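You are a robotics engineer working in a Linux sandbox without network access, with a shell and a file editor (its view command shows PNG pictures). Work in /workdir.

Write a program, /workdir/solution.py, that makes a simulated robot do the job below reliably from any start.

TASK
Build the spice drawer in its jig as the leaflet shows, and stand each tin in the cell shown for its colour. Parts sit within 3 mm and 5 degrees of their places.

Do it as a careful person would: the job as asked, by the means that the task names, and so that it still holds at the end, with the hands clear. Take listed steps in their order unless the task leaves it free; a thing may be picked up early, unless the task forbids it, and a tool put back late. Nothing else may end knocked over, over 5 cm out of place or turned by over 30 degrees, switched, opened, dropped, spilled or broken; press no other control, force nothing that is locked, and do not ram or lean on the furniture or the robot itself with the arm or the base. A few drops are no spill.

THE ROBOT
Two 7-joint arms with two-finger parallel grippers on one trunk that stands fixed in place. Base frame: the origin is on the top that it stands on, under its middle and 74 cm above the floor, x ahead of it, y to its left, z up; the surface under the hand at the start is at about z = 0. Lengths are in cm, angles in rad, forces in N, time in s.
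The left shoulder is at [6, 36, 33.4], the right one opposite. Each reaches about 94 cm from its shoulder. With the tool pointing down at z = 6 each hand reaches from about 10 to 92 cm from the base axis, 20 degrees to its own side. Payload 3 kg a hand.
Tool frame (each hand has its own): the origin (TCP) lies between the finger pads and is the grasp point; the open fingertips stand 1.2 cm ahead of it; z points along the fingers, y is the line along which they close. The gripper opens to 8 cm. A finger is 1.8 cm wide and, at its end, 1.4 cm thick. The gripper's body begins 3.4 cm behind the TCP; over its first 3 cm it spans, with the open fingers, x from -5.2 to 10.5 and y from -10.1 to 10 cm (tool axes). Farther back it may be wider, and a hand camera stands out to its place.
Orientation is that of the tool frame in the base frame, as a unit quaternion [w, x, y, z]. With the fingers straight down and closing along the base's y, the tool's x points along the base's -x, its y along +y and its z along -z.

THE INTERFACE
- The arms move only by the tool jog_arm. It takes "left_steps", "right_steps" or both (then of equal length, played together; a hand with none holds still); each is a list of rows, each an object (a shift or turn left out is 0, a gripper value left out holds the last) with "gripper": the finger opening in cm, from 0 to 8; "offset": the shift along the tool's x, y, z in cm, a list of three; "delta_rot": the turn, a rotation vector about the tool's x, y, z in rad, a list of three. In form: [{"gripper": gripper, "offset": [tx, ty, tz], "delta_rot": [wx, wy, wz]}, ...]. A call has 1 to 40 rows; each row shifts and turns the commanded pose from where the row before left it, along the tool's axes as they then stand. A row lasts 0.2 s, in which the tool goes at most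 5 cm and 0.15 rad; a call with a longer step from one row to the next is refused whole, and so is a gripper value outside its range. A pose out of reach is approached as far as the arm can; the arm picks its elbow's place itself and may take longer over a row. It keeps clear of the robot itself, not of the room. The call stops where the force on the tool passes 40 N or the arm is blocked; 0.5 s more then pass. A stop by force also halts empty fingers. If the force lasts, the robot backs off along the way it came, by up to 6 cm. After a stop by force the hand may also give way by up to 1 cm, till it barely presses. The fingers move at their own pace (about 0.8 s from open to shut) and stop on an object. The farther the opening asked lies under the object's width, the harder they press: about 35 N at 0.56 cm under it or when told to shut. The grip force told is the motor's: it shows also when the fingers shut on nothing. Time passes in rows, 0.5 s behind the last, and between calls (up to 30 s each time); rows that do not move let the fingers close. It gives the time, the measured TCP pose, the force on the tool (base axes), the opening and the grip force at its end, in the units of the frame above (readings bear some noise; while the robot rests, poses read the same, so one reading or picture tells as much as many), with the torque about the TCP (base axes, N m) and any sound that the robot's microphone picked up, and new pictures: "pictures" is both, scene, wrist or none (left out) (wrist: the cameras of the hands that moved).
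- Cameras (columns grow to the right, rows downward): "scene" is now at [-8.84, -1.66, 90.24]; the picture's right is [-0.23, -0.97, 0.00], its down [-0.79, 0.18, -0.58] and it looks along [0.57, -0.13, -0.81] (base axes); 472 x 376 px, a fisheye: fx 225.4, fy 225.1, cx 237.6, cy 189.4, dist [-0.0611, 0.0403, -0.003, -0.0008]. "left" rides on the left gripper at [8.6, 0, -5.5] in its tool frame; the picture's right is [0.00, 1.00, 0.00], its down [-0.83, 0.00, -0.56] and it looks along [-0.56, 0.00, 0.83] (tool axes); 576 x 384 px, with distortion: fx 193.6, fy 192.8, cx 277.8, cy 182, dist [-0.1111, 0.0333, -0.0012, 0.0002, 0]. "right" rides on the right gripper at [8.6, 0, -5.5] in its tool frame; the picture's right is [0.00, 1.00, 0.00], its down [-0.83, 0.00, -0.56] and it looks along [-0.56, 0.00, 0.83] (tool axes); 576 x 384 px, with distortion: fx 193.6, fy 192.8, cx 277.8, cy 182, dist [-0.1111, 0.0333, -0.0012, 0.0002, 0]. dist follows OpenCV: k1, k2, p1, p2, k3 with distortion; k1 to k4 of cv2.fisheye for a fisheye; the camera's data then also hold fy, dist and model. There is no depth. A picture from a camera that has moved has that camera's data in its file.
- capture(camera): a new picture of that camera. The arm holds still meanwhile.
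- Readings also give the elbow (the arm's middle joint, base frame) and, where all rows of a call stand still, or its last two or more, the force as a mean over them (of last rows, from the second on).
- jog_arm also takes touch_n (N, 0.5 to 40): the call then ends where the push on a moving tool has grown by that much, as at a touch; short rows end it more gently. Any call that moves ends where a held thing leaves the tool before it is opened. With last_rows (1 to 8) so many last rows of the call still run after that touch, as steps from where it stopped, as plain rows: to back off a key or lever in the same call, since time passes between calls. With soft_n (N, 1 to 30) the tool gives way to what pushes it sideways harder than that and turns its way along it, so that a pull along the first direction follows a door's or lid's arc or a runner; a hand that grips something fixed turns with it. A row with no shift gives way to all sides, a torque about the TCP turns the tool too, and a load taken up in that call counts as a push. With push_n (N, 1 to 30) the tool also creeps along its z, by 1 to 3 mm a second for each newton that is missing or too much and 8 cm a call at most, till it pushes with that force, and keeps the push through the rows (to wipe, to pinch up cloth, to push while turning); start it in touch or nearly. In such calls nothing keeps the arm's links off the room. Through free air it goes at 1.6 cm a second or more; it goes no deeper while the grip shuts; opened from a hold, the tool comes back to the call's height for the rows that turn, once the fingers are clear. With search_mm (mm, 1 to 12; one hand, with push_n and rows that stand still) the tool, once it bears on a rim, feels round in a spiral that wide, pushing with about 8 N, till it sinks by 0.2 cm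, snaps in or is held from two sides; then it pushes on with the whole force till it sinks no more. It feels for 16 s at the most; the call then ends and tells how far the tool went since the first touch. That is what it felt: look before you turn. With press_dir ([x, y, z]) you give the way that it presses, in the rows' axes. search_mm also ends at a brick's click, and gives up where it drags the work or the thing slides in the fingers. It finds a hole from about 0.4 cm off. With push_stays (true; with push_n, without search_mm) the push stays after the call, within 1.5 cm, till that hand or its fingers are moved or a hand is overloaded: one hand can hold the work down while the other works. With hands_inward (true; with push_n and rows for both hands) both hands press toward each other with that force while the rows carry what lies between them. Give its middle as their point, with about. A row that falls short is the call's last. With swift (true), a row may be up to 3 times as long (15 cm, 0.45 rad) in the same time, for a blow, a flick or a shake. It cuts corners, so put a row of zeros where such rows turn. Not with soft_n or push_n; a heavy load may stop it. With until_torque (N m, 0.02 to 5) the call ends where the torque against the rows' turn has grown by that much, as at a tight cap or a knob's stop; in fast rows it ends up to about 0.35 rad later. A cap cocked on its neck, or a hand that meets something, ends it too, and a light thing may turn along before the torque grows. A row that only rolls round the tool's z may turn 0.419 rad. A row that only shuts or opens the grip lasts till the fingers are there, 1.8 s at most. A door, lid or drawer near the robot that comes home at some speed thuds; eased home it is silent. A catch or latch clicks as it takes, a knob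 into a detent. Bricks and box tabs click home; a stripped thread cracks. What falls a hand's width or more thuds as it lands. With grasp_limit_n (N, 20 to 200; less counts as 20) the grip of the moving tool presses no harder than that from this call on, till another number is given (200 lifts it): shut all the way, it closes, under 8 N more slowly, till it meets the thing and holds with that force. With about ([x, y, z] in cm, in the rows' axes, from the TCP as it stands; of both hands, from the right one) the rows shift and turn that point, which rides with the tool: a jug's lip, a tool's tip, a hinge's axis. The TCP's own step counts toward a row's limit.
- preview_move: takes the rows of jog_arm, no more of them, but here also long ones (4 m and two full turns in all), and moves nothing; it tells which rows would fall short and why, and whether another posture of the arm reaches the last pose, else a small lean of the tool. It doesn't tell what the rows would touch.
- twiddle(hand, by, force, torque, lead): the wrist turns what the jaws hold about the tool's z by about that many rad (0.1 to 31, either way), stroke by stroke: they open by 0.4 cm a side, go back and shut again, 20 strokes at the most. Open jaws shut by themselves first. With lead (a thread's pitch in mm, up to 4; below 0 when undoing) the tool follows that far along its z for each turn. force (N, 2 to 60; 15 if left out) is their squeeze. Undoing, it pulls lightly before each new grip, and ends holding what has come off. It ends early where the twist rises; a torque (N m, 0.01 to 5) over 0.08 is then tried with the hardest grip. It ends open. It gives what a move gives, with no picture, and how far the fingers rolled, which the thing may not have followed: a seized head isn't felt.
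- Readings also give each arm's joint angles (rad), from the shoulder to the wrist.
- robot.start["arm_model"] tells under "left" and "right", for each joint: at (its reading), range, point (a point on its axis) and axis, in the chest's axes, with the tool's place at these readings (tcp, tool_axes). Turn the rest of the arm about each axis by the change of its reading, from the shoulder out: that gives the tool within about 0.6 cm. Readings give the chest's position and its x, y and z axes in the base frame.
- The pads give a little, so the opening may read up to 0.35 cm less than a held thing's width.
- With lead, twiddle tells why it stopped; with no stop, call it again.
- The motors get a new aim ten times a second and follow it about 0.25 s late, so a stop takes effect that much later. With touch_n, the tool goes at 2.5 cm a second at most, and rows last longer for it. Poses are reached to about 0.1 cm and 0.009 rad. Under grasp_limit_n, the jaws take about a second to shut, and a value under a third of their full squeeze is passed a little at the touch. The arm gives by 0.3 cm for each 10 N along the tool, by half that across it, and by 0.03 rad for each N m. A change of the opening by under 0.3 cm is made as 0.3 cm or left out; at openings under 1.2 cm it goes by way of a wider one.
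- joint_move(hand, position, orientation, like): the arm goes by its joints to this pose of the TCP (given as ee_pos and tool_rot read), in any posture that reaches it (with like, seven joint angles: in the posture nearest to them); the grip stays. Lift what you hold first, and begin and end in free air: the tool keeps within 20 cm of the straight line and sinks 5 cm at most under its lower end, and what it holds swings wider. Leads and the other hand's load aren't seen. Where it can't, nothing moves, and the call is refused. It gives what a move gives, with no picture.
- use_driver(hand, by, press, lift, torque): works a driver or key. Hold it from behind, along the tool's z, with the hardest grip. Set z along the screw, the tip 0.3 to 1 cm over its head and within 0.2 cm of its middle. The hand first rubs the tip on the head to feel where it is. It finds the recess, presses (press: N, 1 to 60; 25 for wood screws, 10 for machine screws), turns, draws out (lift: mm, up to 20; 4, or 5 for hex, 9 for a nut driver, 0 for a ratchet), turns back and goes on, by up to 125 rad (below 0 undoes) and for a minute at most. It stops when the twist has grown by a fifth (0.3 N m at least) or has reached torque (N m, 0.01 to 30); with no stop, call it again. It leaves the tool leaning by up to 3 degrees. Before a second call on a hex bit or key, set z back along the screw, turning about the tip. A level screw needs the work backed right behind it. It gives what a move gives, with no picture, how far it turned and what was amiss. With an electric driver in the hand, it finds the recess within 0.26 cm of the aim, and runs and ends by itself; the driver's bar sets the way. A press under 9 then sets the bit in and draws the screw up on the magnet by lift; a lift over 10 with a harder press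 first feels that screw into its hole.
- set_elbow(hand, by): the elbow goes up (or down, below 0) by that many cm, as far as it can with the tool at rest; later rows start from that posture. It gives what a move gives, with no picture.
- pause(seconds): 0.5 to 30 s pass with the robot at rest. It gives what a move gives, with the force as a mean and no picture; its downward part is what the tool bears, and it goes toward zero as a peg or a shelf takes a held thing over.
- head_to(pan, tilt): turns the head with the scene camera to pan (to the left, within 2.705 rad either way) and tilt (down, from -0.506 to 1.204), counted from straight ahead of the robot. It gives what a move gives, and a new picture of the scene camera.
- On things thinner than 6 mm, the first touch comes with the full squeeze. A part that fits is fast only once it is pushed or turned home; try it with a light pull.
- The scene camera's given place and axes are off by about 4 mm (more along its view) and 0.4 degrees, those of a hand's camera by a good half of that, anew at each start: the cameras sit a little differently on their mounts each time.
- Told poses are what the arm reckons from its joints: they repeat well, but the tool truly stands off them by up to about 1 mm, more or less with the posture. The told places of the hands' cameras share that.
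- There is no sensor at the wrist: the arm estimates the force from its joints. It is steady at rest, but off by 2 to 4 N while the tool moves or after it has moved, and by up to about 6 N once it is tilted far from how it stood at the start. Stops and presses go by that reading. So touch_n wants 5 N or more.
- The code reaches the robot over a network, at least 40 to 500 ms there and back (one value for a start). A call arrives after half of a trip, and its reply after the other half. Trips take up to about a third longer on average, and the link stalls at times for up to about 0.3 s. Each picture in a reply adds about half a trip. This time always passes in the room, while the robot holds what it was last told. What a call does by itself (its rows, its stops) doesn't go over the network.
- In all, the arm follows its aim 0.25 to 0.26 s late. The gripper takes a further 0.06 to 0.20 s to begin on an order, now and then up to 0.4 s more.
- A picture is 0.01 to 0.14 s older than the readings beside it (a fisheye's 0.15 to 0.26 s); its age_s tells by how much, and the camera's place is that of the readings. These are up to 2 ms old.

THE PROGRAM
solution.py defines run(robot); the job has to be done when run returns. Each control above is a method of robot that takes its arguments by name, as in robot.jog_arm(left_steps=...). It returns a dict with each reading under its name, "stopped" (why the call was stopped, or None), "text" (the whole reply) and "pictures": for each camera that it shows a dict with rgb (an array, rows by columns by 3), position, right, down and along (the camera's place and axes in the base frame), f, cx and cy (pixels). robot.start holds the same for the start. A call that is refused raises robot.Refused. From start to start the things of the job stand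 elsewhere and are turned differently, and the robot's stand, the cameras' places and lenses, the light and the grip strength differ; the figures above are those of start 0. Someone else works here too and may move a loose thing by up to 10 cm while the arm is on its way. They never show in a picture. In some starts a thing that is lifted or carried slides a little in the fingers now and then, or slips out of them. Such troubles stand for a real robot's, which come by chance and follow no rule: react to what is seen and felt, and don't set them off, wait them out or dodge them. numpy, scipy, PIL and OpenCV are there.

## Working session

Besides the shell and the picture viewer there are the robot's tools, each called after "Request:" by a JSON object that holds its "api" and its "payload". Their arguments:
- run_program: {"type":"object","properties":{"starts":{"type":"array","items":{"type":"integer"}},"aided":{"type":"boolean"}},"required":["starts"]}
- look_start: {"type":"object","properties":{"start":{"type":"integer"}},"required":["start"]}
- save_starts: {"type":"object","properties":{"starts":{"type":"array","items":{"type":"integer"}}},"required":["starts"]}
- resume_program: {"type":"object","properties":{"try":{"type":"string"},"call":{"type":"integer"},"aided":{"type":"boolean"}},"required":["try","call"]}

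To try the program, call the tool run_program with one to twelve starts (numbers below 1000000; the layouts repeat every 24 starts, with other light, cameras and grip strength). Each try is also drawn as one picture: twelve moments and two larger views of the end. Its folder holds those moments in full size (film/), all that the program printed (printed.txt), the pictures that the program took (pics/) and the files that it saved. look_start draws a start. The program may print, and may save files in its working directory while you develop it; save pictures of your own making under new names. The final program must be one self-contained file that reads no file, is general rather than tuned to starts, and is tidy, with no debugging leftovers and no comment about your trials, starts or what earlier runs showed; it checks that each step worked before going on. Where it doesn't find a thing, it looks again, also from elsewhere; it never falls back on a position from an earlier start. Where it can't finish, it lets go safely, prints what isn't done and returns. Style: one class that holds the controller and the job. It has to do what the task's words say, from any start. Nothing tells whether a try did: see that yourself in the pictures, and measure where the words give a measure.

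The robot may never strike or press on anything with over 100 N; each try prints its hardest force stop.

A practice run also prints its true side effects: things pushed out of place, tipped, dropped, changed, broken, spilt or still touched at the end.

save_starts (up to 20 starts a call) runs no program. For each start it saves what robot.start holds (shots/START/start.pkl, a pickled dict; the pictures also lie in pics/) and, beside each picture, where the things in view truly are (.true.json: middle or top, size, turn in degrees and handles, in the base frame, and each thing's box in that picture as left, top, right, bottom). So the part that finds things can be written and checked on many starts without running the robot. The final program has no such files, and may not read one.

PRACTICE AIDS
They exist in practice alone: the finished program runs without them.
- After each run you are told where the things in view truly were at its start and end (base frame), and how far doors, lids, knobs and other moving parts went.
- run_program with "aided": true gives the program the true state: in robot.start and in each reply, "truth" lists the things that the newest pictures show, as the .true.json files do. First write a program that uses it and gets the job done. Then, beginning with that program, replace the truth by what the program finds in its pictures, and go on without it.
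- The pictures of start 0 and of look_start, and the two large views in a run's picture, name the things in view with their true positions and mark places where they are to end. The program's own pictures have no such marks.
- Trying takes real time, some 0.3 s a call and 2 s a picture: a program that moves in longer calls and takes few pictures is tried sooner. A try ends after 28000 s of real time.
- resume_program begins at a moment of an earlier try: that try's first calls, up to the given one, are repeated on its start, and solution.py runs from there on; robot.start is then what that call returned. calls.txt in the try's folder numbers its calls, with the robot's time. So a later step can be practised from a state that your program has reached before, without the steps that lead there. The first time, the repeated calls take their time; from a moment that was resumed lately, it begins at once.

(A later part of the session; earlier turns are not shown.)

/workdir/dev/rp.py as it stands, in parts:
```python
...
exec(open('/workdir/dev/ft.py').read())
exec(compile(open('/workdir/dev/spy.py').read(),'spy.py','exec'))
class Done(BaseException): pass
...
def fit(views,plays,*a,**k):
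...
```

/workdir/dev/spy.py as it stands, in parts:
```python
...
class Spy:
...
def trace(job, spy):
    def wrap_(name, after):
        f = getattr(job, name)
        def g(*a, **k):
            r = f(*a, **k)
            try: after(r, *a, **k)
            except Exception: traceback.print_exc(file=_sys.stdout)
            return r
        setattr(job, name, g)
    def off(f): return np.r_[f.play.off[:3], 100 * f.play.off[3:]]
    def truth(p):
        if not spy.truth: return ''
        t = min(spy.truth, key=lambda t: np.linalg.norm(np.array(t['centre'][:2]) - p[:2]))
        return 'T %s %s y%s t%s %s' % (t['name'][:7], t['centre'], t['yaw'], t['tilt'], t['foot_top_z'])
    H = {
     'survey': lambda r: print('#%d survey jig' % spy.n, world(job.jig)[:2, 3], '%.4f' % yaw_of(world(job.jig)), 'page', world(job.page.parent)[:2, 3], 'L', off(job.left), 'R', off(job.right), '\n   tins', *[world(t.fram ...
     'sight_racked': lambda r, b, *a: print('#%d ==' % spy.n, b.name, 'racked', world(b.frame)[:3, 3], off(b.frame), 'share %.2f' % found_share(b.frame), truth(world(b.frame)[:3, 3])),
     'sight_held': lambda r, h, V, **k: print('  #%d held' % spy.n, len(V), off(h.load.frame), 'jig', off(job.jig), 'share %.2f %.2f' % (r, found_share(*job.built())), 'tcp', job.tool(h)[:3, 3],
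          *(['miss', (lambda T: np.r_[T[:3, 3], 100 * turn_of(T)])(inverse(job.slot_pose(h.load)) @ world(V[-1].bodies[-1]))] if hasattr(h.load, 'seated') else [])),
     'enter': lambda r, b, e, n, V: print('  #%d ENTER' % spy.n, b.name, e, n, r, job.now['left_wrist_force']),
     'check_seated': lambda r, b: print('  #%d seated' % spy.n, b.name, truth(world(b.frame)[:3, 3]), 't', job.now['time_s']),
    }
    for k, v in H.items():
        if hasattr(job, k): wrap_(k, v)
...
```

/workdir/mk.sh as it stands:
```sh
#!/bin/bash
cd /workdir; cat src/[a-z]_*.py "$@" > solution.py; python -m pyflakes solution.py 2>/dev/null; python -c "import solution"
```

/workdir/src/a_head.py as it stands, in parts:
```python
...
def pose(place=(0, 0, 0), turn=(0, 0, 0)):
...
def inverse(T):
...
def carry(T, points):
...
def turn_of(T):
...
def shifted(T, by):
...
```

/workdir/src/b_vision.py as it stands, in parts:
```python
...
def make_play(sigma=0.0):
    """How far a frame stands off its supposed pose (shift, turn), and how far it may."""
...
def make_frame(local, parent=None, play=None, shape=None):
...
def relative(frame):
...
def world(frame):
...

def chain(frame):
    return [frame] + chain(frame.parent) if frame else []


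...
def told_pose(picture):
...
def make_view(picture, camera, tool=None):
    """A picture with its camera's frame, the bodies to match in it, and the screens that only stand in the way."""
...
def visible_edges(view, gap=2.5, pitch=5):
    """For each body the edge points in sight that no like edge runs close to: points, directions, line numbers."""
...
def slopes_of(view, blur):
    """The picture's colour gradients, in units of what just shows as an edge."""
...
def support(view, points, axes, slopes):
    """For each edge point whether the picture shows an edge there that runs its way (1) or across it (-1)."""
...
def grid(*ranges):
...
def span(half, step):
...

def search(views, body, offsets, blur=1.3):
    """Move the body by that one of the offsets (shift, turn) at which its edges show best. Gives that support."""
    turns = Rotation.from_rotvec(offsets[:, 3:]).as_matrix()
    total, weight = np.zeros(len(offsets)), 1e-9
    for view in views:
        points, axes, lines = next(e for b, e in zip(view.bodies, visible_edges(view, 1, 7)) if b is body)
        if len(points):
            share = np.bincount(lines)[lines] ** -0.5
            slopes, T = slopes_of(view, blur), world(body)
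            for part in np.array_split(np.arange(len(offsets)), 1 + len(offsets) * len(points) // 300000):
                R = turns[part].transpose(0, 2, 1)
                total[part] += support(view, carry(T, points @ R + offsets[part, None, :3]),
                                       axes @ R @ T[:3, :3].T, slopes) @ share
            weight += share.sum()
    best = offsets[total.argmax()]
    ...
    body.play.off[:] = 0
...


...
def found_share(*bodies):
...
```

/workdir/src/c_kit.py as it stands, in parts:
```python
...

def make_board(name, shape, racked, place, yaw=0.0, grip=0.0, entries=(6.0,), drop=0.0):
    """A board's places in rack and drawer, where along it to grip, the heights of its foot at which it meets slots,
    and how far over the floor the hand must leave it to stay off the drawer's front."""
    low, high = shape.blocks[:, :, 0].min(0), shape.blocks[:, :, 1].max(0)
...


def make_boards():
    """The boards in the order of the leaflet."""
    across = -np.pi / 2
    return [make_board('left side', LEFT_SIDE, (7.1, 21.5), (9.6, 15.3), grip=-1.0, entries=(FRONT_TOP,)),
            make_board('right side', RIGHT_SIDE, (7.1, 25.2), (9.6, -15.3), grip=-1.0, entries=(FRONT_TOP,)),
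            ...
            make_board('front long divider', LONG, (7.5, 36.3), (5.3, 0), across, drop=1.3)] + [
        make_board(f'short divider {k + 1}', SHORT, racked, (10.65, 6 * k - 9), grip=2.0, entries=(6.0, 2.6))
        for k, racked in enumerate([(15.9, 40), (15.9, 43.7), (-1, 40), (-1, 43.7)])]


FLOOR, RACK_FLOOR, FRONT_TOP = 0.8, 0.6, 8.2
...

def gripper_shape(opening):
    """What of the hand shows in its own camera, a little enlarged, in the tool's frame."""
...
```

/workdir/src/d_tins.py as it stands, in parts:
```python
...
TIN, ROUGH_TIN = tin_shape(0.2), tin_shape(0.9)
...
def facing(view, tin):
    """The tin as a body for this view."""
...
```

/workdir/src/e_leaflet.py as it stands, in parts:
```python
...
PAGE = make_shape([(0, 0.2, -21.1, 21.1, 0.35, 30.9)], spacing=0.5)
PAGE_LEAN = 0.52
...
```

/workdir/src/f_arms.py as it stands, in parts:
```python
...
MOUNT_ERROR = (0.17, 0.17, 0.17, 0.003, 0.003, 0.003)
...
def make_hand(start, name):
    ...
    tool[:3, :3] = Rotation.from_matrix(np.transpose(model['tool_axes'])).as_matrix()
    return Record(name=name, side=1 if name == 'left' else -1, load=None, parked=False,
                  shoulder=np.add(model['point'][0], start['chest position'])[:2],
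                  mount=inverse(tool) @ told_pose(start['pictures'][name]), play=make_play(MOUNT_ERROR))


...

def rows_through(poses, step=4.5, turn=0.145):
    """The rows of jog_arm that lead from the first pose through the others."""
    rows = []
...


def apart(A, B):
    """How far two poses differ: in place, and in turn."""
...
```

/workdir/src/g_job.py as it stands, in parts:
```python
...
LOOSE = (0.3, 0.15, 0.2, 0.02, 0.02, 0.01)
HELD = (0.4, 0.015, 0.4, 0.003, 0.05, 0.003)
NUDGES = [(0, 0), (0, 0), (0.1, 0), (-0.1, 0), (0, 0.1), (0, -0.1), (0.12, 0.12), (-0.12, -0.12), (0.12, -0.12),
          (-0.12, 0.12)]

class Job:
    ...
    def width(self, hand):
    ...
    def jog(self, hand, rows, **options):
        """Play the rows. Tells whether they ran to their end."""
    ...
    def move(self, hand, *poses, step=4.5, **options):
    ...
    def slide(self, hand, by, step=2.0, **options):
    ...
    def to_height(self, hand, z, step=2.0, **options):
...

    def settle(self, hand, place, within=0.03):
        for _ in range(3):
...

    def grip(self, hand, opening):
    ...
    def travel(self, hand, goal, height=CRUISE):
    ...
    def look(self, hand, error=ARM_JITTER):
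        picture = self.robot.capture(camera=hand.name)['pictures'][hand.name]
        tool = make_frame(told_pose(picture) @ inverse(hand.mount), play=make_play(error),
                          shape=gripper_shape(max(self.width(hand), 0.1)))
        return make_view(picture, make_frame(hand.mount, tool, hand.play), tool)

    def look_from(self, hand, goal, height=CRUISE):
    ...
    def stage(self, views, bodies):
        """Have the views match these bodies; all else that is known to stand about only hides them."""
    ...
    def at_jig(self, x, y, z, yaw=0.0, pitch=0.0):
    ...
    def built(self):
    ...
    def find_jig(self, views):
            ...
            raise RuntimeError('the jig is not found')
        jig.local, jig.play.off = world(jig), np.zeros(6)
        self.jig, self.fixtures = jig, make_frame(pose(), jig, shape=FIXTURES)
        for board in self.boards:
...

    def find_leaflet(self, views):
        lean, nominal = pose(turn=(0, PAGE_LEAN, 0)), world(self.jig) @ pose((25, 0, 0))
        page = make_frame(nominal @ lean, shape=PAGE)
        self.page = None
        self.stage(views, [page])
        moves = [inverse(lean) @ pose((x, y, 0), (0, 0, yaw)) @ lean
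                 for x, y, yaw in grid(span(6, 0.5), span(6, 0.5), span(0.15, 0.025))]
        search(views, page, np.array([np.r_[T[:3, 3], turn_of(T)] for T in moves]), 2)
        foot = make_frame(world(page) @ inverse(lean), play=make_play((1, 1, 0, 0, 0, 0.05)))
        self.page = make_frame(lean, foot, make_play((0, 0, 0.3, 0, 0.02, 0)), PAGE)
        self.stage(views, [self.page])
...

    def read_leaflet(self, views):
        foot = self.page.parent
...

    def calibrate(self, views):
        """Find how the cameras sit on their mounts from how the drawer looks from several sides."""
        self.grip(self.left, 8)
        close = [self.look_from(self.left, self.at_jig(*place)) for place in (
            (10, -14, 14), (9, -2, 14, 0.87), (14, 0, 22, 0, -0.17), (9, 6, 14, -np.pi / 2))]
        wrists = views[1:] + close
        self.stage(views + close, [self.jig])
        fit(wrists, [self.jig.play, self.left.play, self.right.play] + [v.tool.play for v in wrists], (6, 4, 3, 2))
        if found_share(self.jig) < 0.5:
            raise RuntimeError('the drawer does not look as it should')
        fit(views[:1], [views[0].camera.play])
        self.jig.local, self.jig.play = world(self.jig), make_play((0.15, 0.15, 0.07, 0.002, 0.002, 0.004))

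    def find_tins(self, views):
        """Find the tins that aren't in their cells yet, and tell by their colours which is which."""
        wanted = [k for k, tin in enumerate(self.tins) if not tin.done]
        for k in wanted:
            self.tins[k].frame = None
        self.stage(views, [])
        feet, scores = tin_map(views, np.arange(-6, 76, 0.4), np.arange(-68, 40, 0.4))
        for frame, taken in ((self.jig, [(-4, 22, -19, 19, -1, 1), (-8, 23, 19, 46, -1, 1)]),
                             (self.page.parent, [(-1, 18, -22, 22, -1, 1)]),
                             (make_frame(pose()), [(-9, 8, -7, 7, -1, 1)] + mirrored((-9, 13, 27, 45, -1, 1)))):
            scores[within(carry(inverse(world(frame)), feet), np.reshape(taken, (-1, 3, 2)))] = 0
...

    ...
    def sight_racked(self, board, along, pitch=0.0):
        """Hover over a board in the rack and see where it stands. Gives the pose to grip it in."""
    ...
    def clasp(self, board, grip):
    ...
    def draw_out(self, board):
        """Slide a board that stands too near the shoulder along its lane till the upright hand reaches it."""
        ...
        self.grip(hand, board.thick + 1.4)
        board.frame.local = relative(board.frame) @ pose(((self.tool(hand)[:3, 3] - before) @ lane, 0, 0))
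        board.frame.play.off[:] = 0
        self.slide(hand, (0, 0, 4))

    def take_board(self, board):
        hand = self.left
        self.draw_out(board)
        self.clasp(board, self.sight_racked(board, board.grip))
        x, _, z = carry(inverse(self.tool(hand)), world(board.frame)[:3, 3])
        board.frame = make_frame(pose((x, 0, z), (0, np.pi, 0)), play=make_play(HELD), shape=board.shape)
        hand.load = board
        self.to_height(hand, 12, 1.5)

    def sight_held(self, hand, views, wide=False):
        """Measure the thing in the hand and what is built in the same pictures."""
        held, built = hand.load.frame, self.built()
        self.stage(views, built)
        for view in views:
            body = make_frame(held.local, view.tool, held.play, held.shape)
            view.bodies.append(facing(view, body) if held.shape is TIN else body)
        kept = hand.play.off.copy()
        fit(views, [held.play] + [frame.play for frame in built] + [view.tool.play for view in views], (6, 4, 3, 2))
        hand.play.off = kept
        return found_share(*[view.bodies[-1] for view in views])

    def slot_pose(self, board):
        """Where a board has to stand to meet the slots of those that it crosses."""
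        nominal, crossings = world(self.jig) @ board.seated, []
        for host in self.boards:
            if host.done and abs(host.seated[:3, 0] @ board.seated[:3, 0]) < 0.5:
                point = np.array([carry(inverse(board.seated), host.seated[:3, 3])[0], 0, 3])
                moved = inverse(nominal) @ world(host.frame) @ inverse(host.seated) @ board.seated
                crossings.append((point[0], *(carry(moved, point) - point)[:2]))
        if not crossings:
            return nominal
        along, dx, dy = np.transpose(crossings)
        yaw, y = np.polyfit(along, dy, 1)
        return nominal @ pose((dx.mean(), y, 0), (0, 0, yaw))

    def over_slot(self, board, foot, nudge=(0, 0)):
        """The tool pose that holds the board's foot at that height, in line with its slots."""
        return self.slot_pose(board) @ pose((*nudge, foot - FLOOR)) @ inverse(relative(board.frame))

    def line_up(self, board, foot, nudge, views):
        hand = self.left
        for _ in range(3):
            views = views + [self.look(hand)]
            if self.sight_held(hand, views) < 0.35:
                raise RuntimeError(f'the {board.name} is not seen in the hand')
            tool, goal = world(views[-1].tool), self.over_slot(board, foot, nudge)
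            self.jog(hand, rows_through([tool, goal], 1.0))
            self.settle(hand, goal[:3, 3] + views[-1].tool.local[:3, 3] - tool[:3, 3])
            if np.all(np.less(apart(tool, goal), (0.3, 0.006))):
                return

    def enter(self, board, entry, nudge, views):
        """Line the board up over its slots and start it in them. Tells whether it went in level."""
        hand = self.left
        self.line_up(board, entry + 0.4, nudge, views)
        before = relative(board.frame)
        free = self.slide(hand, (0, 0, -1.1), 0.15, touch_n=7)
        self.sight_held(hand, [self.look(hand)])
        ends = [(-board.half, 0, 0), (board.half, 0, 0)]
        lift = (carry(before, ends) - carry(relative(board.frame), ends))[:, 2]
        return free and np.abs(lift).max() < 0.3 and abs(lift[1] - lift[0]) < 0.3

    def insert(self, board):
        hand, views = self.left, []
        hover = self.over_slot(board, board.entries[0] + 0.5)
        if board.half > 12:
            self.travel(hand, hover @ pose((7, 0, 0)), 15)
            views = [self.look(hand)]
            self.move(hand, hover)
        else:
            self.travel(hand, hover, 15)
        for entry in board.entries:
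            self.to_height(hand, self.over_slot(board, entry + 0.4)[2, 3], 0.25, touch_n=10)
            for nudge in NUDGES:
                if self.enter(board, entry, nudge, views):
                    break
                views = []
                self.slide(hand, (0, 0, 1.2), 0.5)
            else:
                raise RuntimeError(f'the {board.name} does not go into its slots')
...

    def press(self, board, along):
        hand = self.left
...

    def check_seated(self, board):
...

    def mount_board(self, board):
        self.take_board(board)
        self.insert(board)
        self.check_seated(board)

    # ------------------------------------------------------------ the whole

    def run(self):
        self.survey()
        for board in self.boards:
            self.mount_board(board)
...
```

```bash
cd /workdir && python - <<'EOF'
import re
def sub(path,a,b,new):
    s=open(path).read(); i=s.index(a); j=s.index(b,i+1) if b else len(s)
    open(path,'w').write(s[:i]+new+s[j:])
def rep(path,a,b):
    s=open(path).read(); assert a in s,a; open(path,'w').write(s.replace(a,b))
open('dev/ed.py','w').write('''def sub(path,a,b,new):
    path='/workdir/src/'+path; s=open(path).read(); i=s.index(a); j=s.index(b,i+1) if b else len(s)
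    open(path,'w').write(s[:i]+new+s[j:])
def rep(path,a,b):
    path='/workdir/src/'+path; s=open(path).read(); assert a in s,a; open(path,'w').write(s.replace(a,b))
''')
sub('src/f_arms.py','def rows_through','def apart','''def rows_through(poses, step=4.5, turn=0.14):
    """The rows of jog_arm that lead from the first pose through the others, each making up for the last's rounding."""
    rows, reached = [], poses[0]
    for a, b in zip(poses, poses[1:]):
        change = inverse(a) @ b
        shift, spin = change[:3, 3], turn_of(change)
        count = int(max(np.linalg.norm(shift) / step, np.linalg.norm(spin) / turn)) + 1
        for part in np.linspace(0, 1, count + 1)[1:]:
            change = inverse(reached) @ a @ pose(part * shift, part * spin)
            rows.append({'offset': change[:3, 3].round(2).tolist(), 'delta_rot': turn_of(change).round(3).tolist()})
            reached = reached @ pose(*rows[-1].values())
    return rows


''')
rep('src/f_arms.py','''    return Record(name=name, side=1 if name == 'left' else -1, load=None, parked=False,
                  shoulder=np.add(model['point'][0], start['chest position'])[:2],
                  mount=inverse(tool) @ told_pose(start['pictures'][name]), play=make_play(MOUNT_ERROR))''',
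'''    told = inverse(tool) @ told_pose(start['pictures'][name])
    return Record(name=name, side=1 if name == 'left' else -1, load=None, parked=False, told=told,
                  mount=make_frame(told, play=make_play(MOUNT_ERROR)),
                  shoulder=np.add(model['point'][0], start['chest position'])[:2])''')
sub('src/b_vision.py','def search','def fit','''def search(views, body, offsets, blur=1.3, handle=None):
    """Move the body, by its own frame or one that carries it, by that one of the offsets (shift, turn) at which its
    edges show best."""
    handle = handle or body
    T, turns = world(handle), Rotation.from_rotvec(offsets[:, 3:]).as_matrix().transpose(0, 2, 1)
    inner, total = inverse(T) @ world(body), np.zeros(len(offsets))
    for view in views:
        points, axes, lines = next(e for b, e in zip(view.bodies, visible_edges(view, 1, 7)) if b is body)
        points, axes, slopes = carry(inner, points), axes @ inner[:3, :3].T, slopes_of(view, blur)
        for part in np.array_split(np.arange(len(offsets)), 1 + len(offsets) * len(points) // 300000):
            total[part] += support(view, carry(T, points @ turns[part] + offsets[part, None, :3]),
                                   axes @ turns[part] @ T[:3, :3].T, slopes) @ np.bincount(lines)[lines] ** -0.5
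    best = offsets[(total - 1e-6 * np.abs(offsets).sum(1)).argmax()]
    rebase(handle)
    handle.local = handle.local @ pose(best[:3], best[3:])


''')
rep('src/b_vision.py','def chain(frame):','''def rebase(frame, sigma=None):
    """Take the frame's present pose as its supposed one."""
    frame.local, frame.play.off = relative(frame), np.zeros(6)
    if sigma is not None:
        frame.play.sigma = np.zeros(6) + sigma


def chain(frame):''')
rep('src/c_kit.py',"entries=(6.0,), drop","entries=((6.0, 0),), drop")
rep('src/c_kit.py',"entries=(FRONT_TOP,)","entries=groove_and_fork")
rep('src/c_kit.py',"    across = -np.pi / 2\n","    across, groove_and_fork = -np.pi / 2, ((FRONT_TOP, 0.25), (3.7, 0.05))\n")
rep('src/c_kit.py',"entries=(6.0, 2.6)","entries=((6.0, -0.1), (2.6, 0))")
rep('src/c_kit.py','''the heights of its foot at which it meets slots,
    and how far''','''the heights of its foot at which it meets slots
    (each with a shift along it that keeps its shoulder free), and how far''')
J='src/g_job.py'
sub(J,'    def settle','    def grip','')
rep(J,'''        tool = make_frame(told_pose(picture) @ inverse(hand.mount), play=make_play(error),
                          shape=gripper_shape(max(self.width(hand), 0.1)))
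        return make_view(picture, make_frame(hand.mount, tool, hand.play), tool)''','''        tool = make_frame(told_pose(picture) @ inverse(hand.told), play=make_play(error),
                          shape=gripper_shape(max(self.width(hand), 0.1)))
        return make_view(picture, make_frame(hand.mount.local, tool, hand.mount.play), tool)''')
rep(J,"        jig.local, jig.play.off = world(jig), np.zeros(6)\n","        rebase(jig)\n")
sub(J,'    def find_leaflet','    def read_leaflet','''    def find_leaflet(self, views):
        foot = make_frame(world(self.jig) @ pose((25, 0, 0)), play=make_play((1, 1, 0, 0, 0, 0.05)))
        self.page = make_frame(pose(turn=(0, PAGE_LEAN, 0)), foot, make_play((0, 0, 0.3, 0, 0.02, 0)), PAGE)
        self.stage(views, [self.page])
        search(views, self.page, grid(span(6, 0.5), span(6, 0.5), [0], [0], [0], span(0.15, 0.025)), 2, foot)
        fit(views, [foot.play, self.page.play], (8, 6, 4, 3, 2))
        if found_share(self.page) < 0.4:
            raise RuntimeError('the leaflet is not found')

''')
sub(J,'    def calibrate','    def find_tins','''    def calibrate(self, views):
        """Find how the cameras sit on their mounts from how the drawer looks from several sides."""
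        self.grip(self.left, 8)
        close = [self.look_from(self.left, self.at_jig(*place)) for place in (
            (10, -14, 14), (9, -2, 14, 0.87), (14, 0, 22, 0, -0.17), (9, 6, 14, -np.pi / 2))]
        wrists = views[1:] + close
        self.stage(views + close, [self.jig])
        for view in close:
            rebase(self.jig)
            supposed = self.jig.local
            search([view], self.jig, grid(span(0.7, 0.1), span(0.7, 0.1), span(0.4, 0.1), [0], [0], [0]), 1.0)
            view.tool.play.off[:3] = (supposed - self.jig.local)[:3, 3] @ view.tool.local[:3, :3]
            self.jig.local = supposed
        mounts = [self.left.mount, self.right.mount]
        fit(wrists, [frame.play for frame in [self.jig] + mounts + [view.tool for view in wrists]], (4, 3, 3, 2))
        if found_share(self.jig) < 0.5:
            raise RuntimeError('the drawer does not look as it should')
        fit(views[:1], [views[0].camera.play])
        rebase(self.jig, (0.15, 0.15, 0.07, 0.002, 0.002, 0.004))
        for hand in (self.left, self.right):
            hand.mount = make_frame(relative(hand.mount), play=make_play((0.08, 0.04, 0.04, 0.0015, 0.0015, 0.0015)))

''')
sub(J,'    def take_board','    def slot_pose','''    def take_board(self, board):
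        hand = self.left
        self.draw_out(board)
        self.clasp(board, self.sight_racked(board, board.grip))
        board.lane, board.taken = board.frame, self.tool(hand)
        x, _, z = carry(inverse(board.taken), world(board.frame)[:3, 3])
        self.hold(hand, board, pose((x, 0, z), (0, np.pi, 0)))
        self.to_height(hand, 12, 1.5)

    def hold(self, hand, thing, local):
        """Note a thing as held, and how it shows in the fingers while it still stands level."""
        thing.frame, thing.shown, hand.load = make_frame(local, play=make_play(HELD), shape=thing.frame.shape), None, thing
        view = self.look(hand)
        self.sight_held(hand, [view], [])
        self.slip(hand, view)

    def sight_held(self, hand, views, built):
        """Measure the thing in the hand and what is built in the same pictures."""
        held = hand.load.frame
        self.stage(views, built)
        for view in views:
            body = make_frame(held.local, view.tool, held.play, held.shape)
            view.bodies.append(facing(view, body) if held.shape is TIN else body)
        fit(views, [frame.play for frame in [held, hand.mount] + built + [view.tool for view in views]], (5, 4, 3, 2))
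        return found_share(*[view.bodies[-1] for view in views])

    def slip(self, hand, view):
        """How far the ends of the held thing have slid or swung since it was last seen. Its frame follows."""
        load, tries = hand.load, []
        shown = relative(load.frame) if load.shown is None else load.shown
        for wide in (False, True):
            swivel = make_frame(pose(), view.tool, make_play((0.3, 0.01, 0.3, 0.001, 0.1, 0.001)))
            body = make_frame(shown, swivel, shape=load.frame.shape)
            view.bodies, view.screens = [facing(view, body) if body.shape is TIN else body], [view.tool]
            if wide:
                search([view], view.bodies[0], grid(span(0.6, 0.1), [0], span(1, 0.1) + 0.5, [0], span(0.2, 0.02), [0]),
                       1.0, swivel)
            fit([view], [swivel.play], (5, 4, 3, 2))
            tries.append((found_share(*view.bodies), relative(swivel)))
            if tries[0][0] > 0.8:
                break
        share, change = max(tries, key=lambda found: found[0])
        if share < 0.4:
            raise RuntimeError(f'the {load.name} is not seen in the hand')
        ends = carry(shown, [(-load.half, 0, 0), (load.half, 0, 0)])
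        moved = np.linalg.norm(carry(change, ends) - ends, axis=1).max()
        if load.shown is None:
            load.shown = change @ shown
        elif moved > 0.2:
            load.shown, load.frame.local = change @ shown, change @ load.frame.local
        return moved

''')
sub(J,'    def line_up','    def press','''    def line_up(self, board, foot, nudge, views):
        """Bring the board's foot down to that height, in line with its slots. Gives the pose of the last look and
        the shift that was still missing there."""
        hand = self.left
        for tries in range(4):
            views = views + [self.look(hand)]
            if self.slip(hand, views[-1]) > 0.2:
                views = views[-1:]
            self.sight_held(hand, views, self.built())
            tool, goal = world(views[-1].tool), self.over_slot(board, foot, nudge)
            miss, turn = (goal - tool)[:3, 3], apart(tool, goal)[1]
            if tries == 3 or (np.linalg.norm(miss[:2]) < 0.07 and abs(miss[2]) < 0.25 and turn < 0.004):
                return miss
            self.jog(hand, rows_through([tool, shifted(goal, (0, 0, 0.7))], 0.7)
                     + rows_through([shifted(goal, (0, 0, 0.7)), goal], 0.18))

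    def enter(self, board, entry, nudge, views):
        """Line the board up over its slots and start it in them. Tells whether it went in level."""
        hand = self.left
        miss = self.line_up(board, entry + 0.35, nudge, views) * (0.6, 0.6, 1)
        start = shifted(self.tool(hand), miss - (0, 0, 0.25))
        free = self.move(hand, start, shifted(start, (0, 0, -0.8)), step=0.13, touch_n=10)
        return self.slip(hand, self.look(hand)) < 0.25 and free

    def insert(self, board, nudge):
        """Lower the board through its slots. Tells whether it came to the floor, level."""
        hand, views = self.left, []
        hover = self.over_slot(board, board.entries[0][0] + 1.2, (board.entries[0][1], 0))
        if board.half > 12:
            self.travel(hand, hover @ pose((7, 0, -0.6) * np.array([1, 1, -1])), 15)
            views = [self.look(hand)]
            if self.slip(hand, views[0]) > 0.2:
                hover = self.over_slot(board, board.entries[0][0] + 1.2)
            self.move(hand, hover)
        else:
            self.travel(hand, hover, 15)
        for k, (entry, shift) in enumerate(board.entries):
            if k and not self.to_height(hand, self.over_slot(board, entry + 0.35)[2, 3], 0.2, touch_n=12):
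                return False
            if not self.enter(board, entry, np.add(nudge, (shift, 0)), views):
                return False
        floor = FLOOR + board.drop
        self.to_height(hand, self.over_slot(board, floor - (0 if board.drop else 0.5))[2, 3], 0.2, touch_n=15)
        self.slip(hand, self.look(hand))
        ends = carry(self.tool(hand) @ relative(board.frame), [(-board.half, 0, 0), (board.half, 0, 0)])
        return ends[:, 2].max() < floor + 0.35

    def put_back(self, board):
        """Stand the held board in its lane again, which levels it."""
        hand = self.left
        self.to_height(hand, 15.5, 0.4)
        self.travel(hand, shifted(board.taken, (0, 0, 5)), 15.5)
        self.slide(hand, (0, 0, -5.4), 0.25, touch_n=12)
        self.let_go(board, board.lane)

    def let_go(self, board, frame):
        self.grip(self.left, board.thick + 1.2)
        self.left.load, board.frame = None, frame
        self.to_height(self.left, 11)

''')
sub(J,'    def mount_board','    # ------------------------------------------------------------ the whole','''    def mount_board(self, board):
        for nudge in NUDGES:
            self.take_board(board)
            if self.insert(board, nudge):
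                self.let_go(board, make_frame(board.seated, self.jig, make_play(LOOSE), board.shape))
                return self.check_seated(board)
            self.put_back(board)
        raise RuntimeError(f'the {board.name} does not go into its slots')

''')
rep(J,"hover @ pose((7, 0, -0.6) * np.array([1, 1, -1]))","hover @ pose((7, 0, 0))")
rep(J,"HELD = (0.4, 0.015, 0.4, 0.003, 0.05, 0.003)","HELD = (0.2, 0.01, 0.1, 0.001, 0.002, 0.001)")
rep(J,"[(0, 0), (0, 0), (0.1, 0), (-0.1, 0), (0, 0.1), (0, -0.1), (0.12, 0.12), (-0.12, -0.12), (0.12, -0.12),\n          (-0.12, 0.12)]","[(0, 0), (0, 0), (0.08, 0), (-0.08, 0), (0, 0.08), (0, -0.08)]")
rep(J,"        board.frame.local = relative(board.frame) @ pose(((self.tool(hand)[:3, 3] - before) @ lane, 0, 0))\n        board.frame.play.off[:] = 0\n","        board.frame.local = board.frame.local @ pose(((self.tool(hand)[:3, 3] - before) @ lane, 0, 0))\n")
s=open('dev/spy.py').read()
s=s.replace("off(job.left), 'R', off(job.right)","mnt(job.left), 'R', mnt(job.right)").replace("    def truth(p):","    def vec(T): return np.r_[T[:3, 3], 100 * turn_of(T)]\n    def mnt(h): return vec(inverse(h.told) @ relative(h.mount))\n    def truth(p):")
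a=s.index("     'sight_held'"); b=s.index("     'enter'")
s=s[:a]+'''     'sight_held': lambda r, h, V, B: print('  #%d held' % spy.n, len(V), off(h.load.frame)[[0, 2, 4]], 'mnt', off(h.mount)[:3], 'jig', off(job.jig), 'sh %.2f %.2f' % (r, found_share(*B)), 'tcp', job.tool(h)[:3, 3],
          *(['miss', vec(inverse(job.slot_pose(h.load)) @ world(V[-1].bodies[-1]))] if hasattr(h.load, 'seated') and B else [])),
     'slip': lambda r, h, v: print('     #%d slip %.2f sh %.2f' % (spy.n, r, found_share(*v.bodies)), vec(relative(chain(v.bodies[0])[-2]))[[0, 2, 4]], 'tcp', job.tool(h)[:3, 3]),
     'insert': lambda r, b, n: print('  #%d INSERT' % spy.n, b.name, n, r),
'''+s[b:]
open('dev/spy.py','w').write(s)
EOF
./mk.sh dev/spy.py; cd dev; for i in 6 0 8; do python rp.py 014_start$i 48 2>&1 | cut -c1-220 & done; wait
```

```text
#40 survey jig [30.12 -3.07] 0.0011 page [55.04 -3.02] L [ 0.08  0.06  0.04 -0.09  0.26  0.04] R [ 0.29  0.14  0.27 -0.02  0.22 -0.18] 
   tins [ 37.6 -55.5] [ 48.5 -52.8] [  9.9 -10.8] [ 41.5 -32.1] [ 22.2 -47.5] [ 20.7 -30. ] [ 29.2 -25.1] [ 49.4 -33.7] [ 61.7 -30.6] [ 48.4 -42.4]
#44 == left side racked [37.33 18.45  0.58] [-0.07  0.01 -0.02  0.1   0.   -0.13] share 0.90 T drawer  [37.1, 18.5, 3.2] y0.0 t0 [0.6, 5.8]
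DIVERGED at 48 jog_arm capture
#40 survey jig [24.81  6.89] -0.0006 page [47.7   3.27] L [-0.24  0.02  0.19  0.09  0.05 -0.45] R [ 0.15  0.07  0.61 -0.16 -0.21  0.36] 
   tins [ 29.4 -40.3] [ 32.  -26.3] [ 23.6 -17.6] [ 42.8 -41.7] [  4.6 -22.8] [ 52.1 -26.3] [14.   0.3] [ 37.8 -17.1] [ 40.  -27.6] [ 13.1 -21.8]
DIVERGED at 44 capture jog_arm
#40 survey jig [29.88 16.93] 0.0009 page [54.87 16.99] L [ 0.27 -0.12  0.14 -0.13 -0.07 -0.25] R [ 0.24 -0.02  0.25  0.11  0.36  0.13] 
   tins [32.1 -7.2] [ 8.9 -9.5] [13.3  5.2] [ 21.8 -30. ] [ 36.4 -25.2] [ 37.1 -18.4] [15.9 21.5] [45.8 -5.9] [ 46.6 -19.1] [ 56.8 -10.2]
#44 == left side racked [36.99 38.45  0.6 ] [ 0.03  0.02 -0.    0.9   0.   -0.13] share 0.94 T drawer  [37.1, 38.5, 3.2] y0.0 t0 [0.6, 5.8]
```

```bash
cd /workdir && ls . src dev runs | head -100 && wc -l src/* && cat mk.sh
```

```text
.:
dev
mk.sh
pics
runs
shots
solution.py
src
start0
tmp

dev:
c1.py
e1.py
e2.py
e3.py
e4.py
e5.py
e6.py
e7.py
e8.py
e9.py
ed.py
f1.py
f2.py
f3.py
f4.py
f5.py
f6.py
ft.py
g1.py
g2.py
g3.py
g4.py
h1.py
h2.py
h3.py
h4.py
kin.py
lib.py
mont.py
mv.py
rp.py
spy.py
tr.py
viz.py
x1.py

runs:
003_start0
004_start6
005_start0
006_start6
007_start6
008_start6
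009_start6
010_start6
011_start4
012_start0
012_start1
012_start14
012_start15
012_start17
012_start18
012_start20
012_start5
012_start7
012_start8
012_start9
013_start0
013_start17
013_start6
013_start8
014_start0
014_start6
014_start8
015_start13
015_start6

src:
a_head.py
b_vision.py
c_kit.py
d_tins.py
e_leaflet.py
f_arms.py
g_job.py
   51 src/a_head.py
  282 src/b_vision.py
   66 src/c_kit.py
   87 src/d_tins.py
   30 src/e_leaflet.py
  105 src/f_arms.py
  438 src/g_job.py
 1059 total
#!/bin/bash
cd /workdir; cat src/[a-z]_*.py "$@" > solution.py; python -m pyflakes solution.py 2>/dev/null; python -c "import solution"
```

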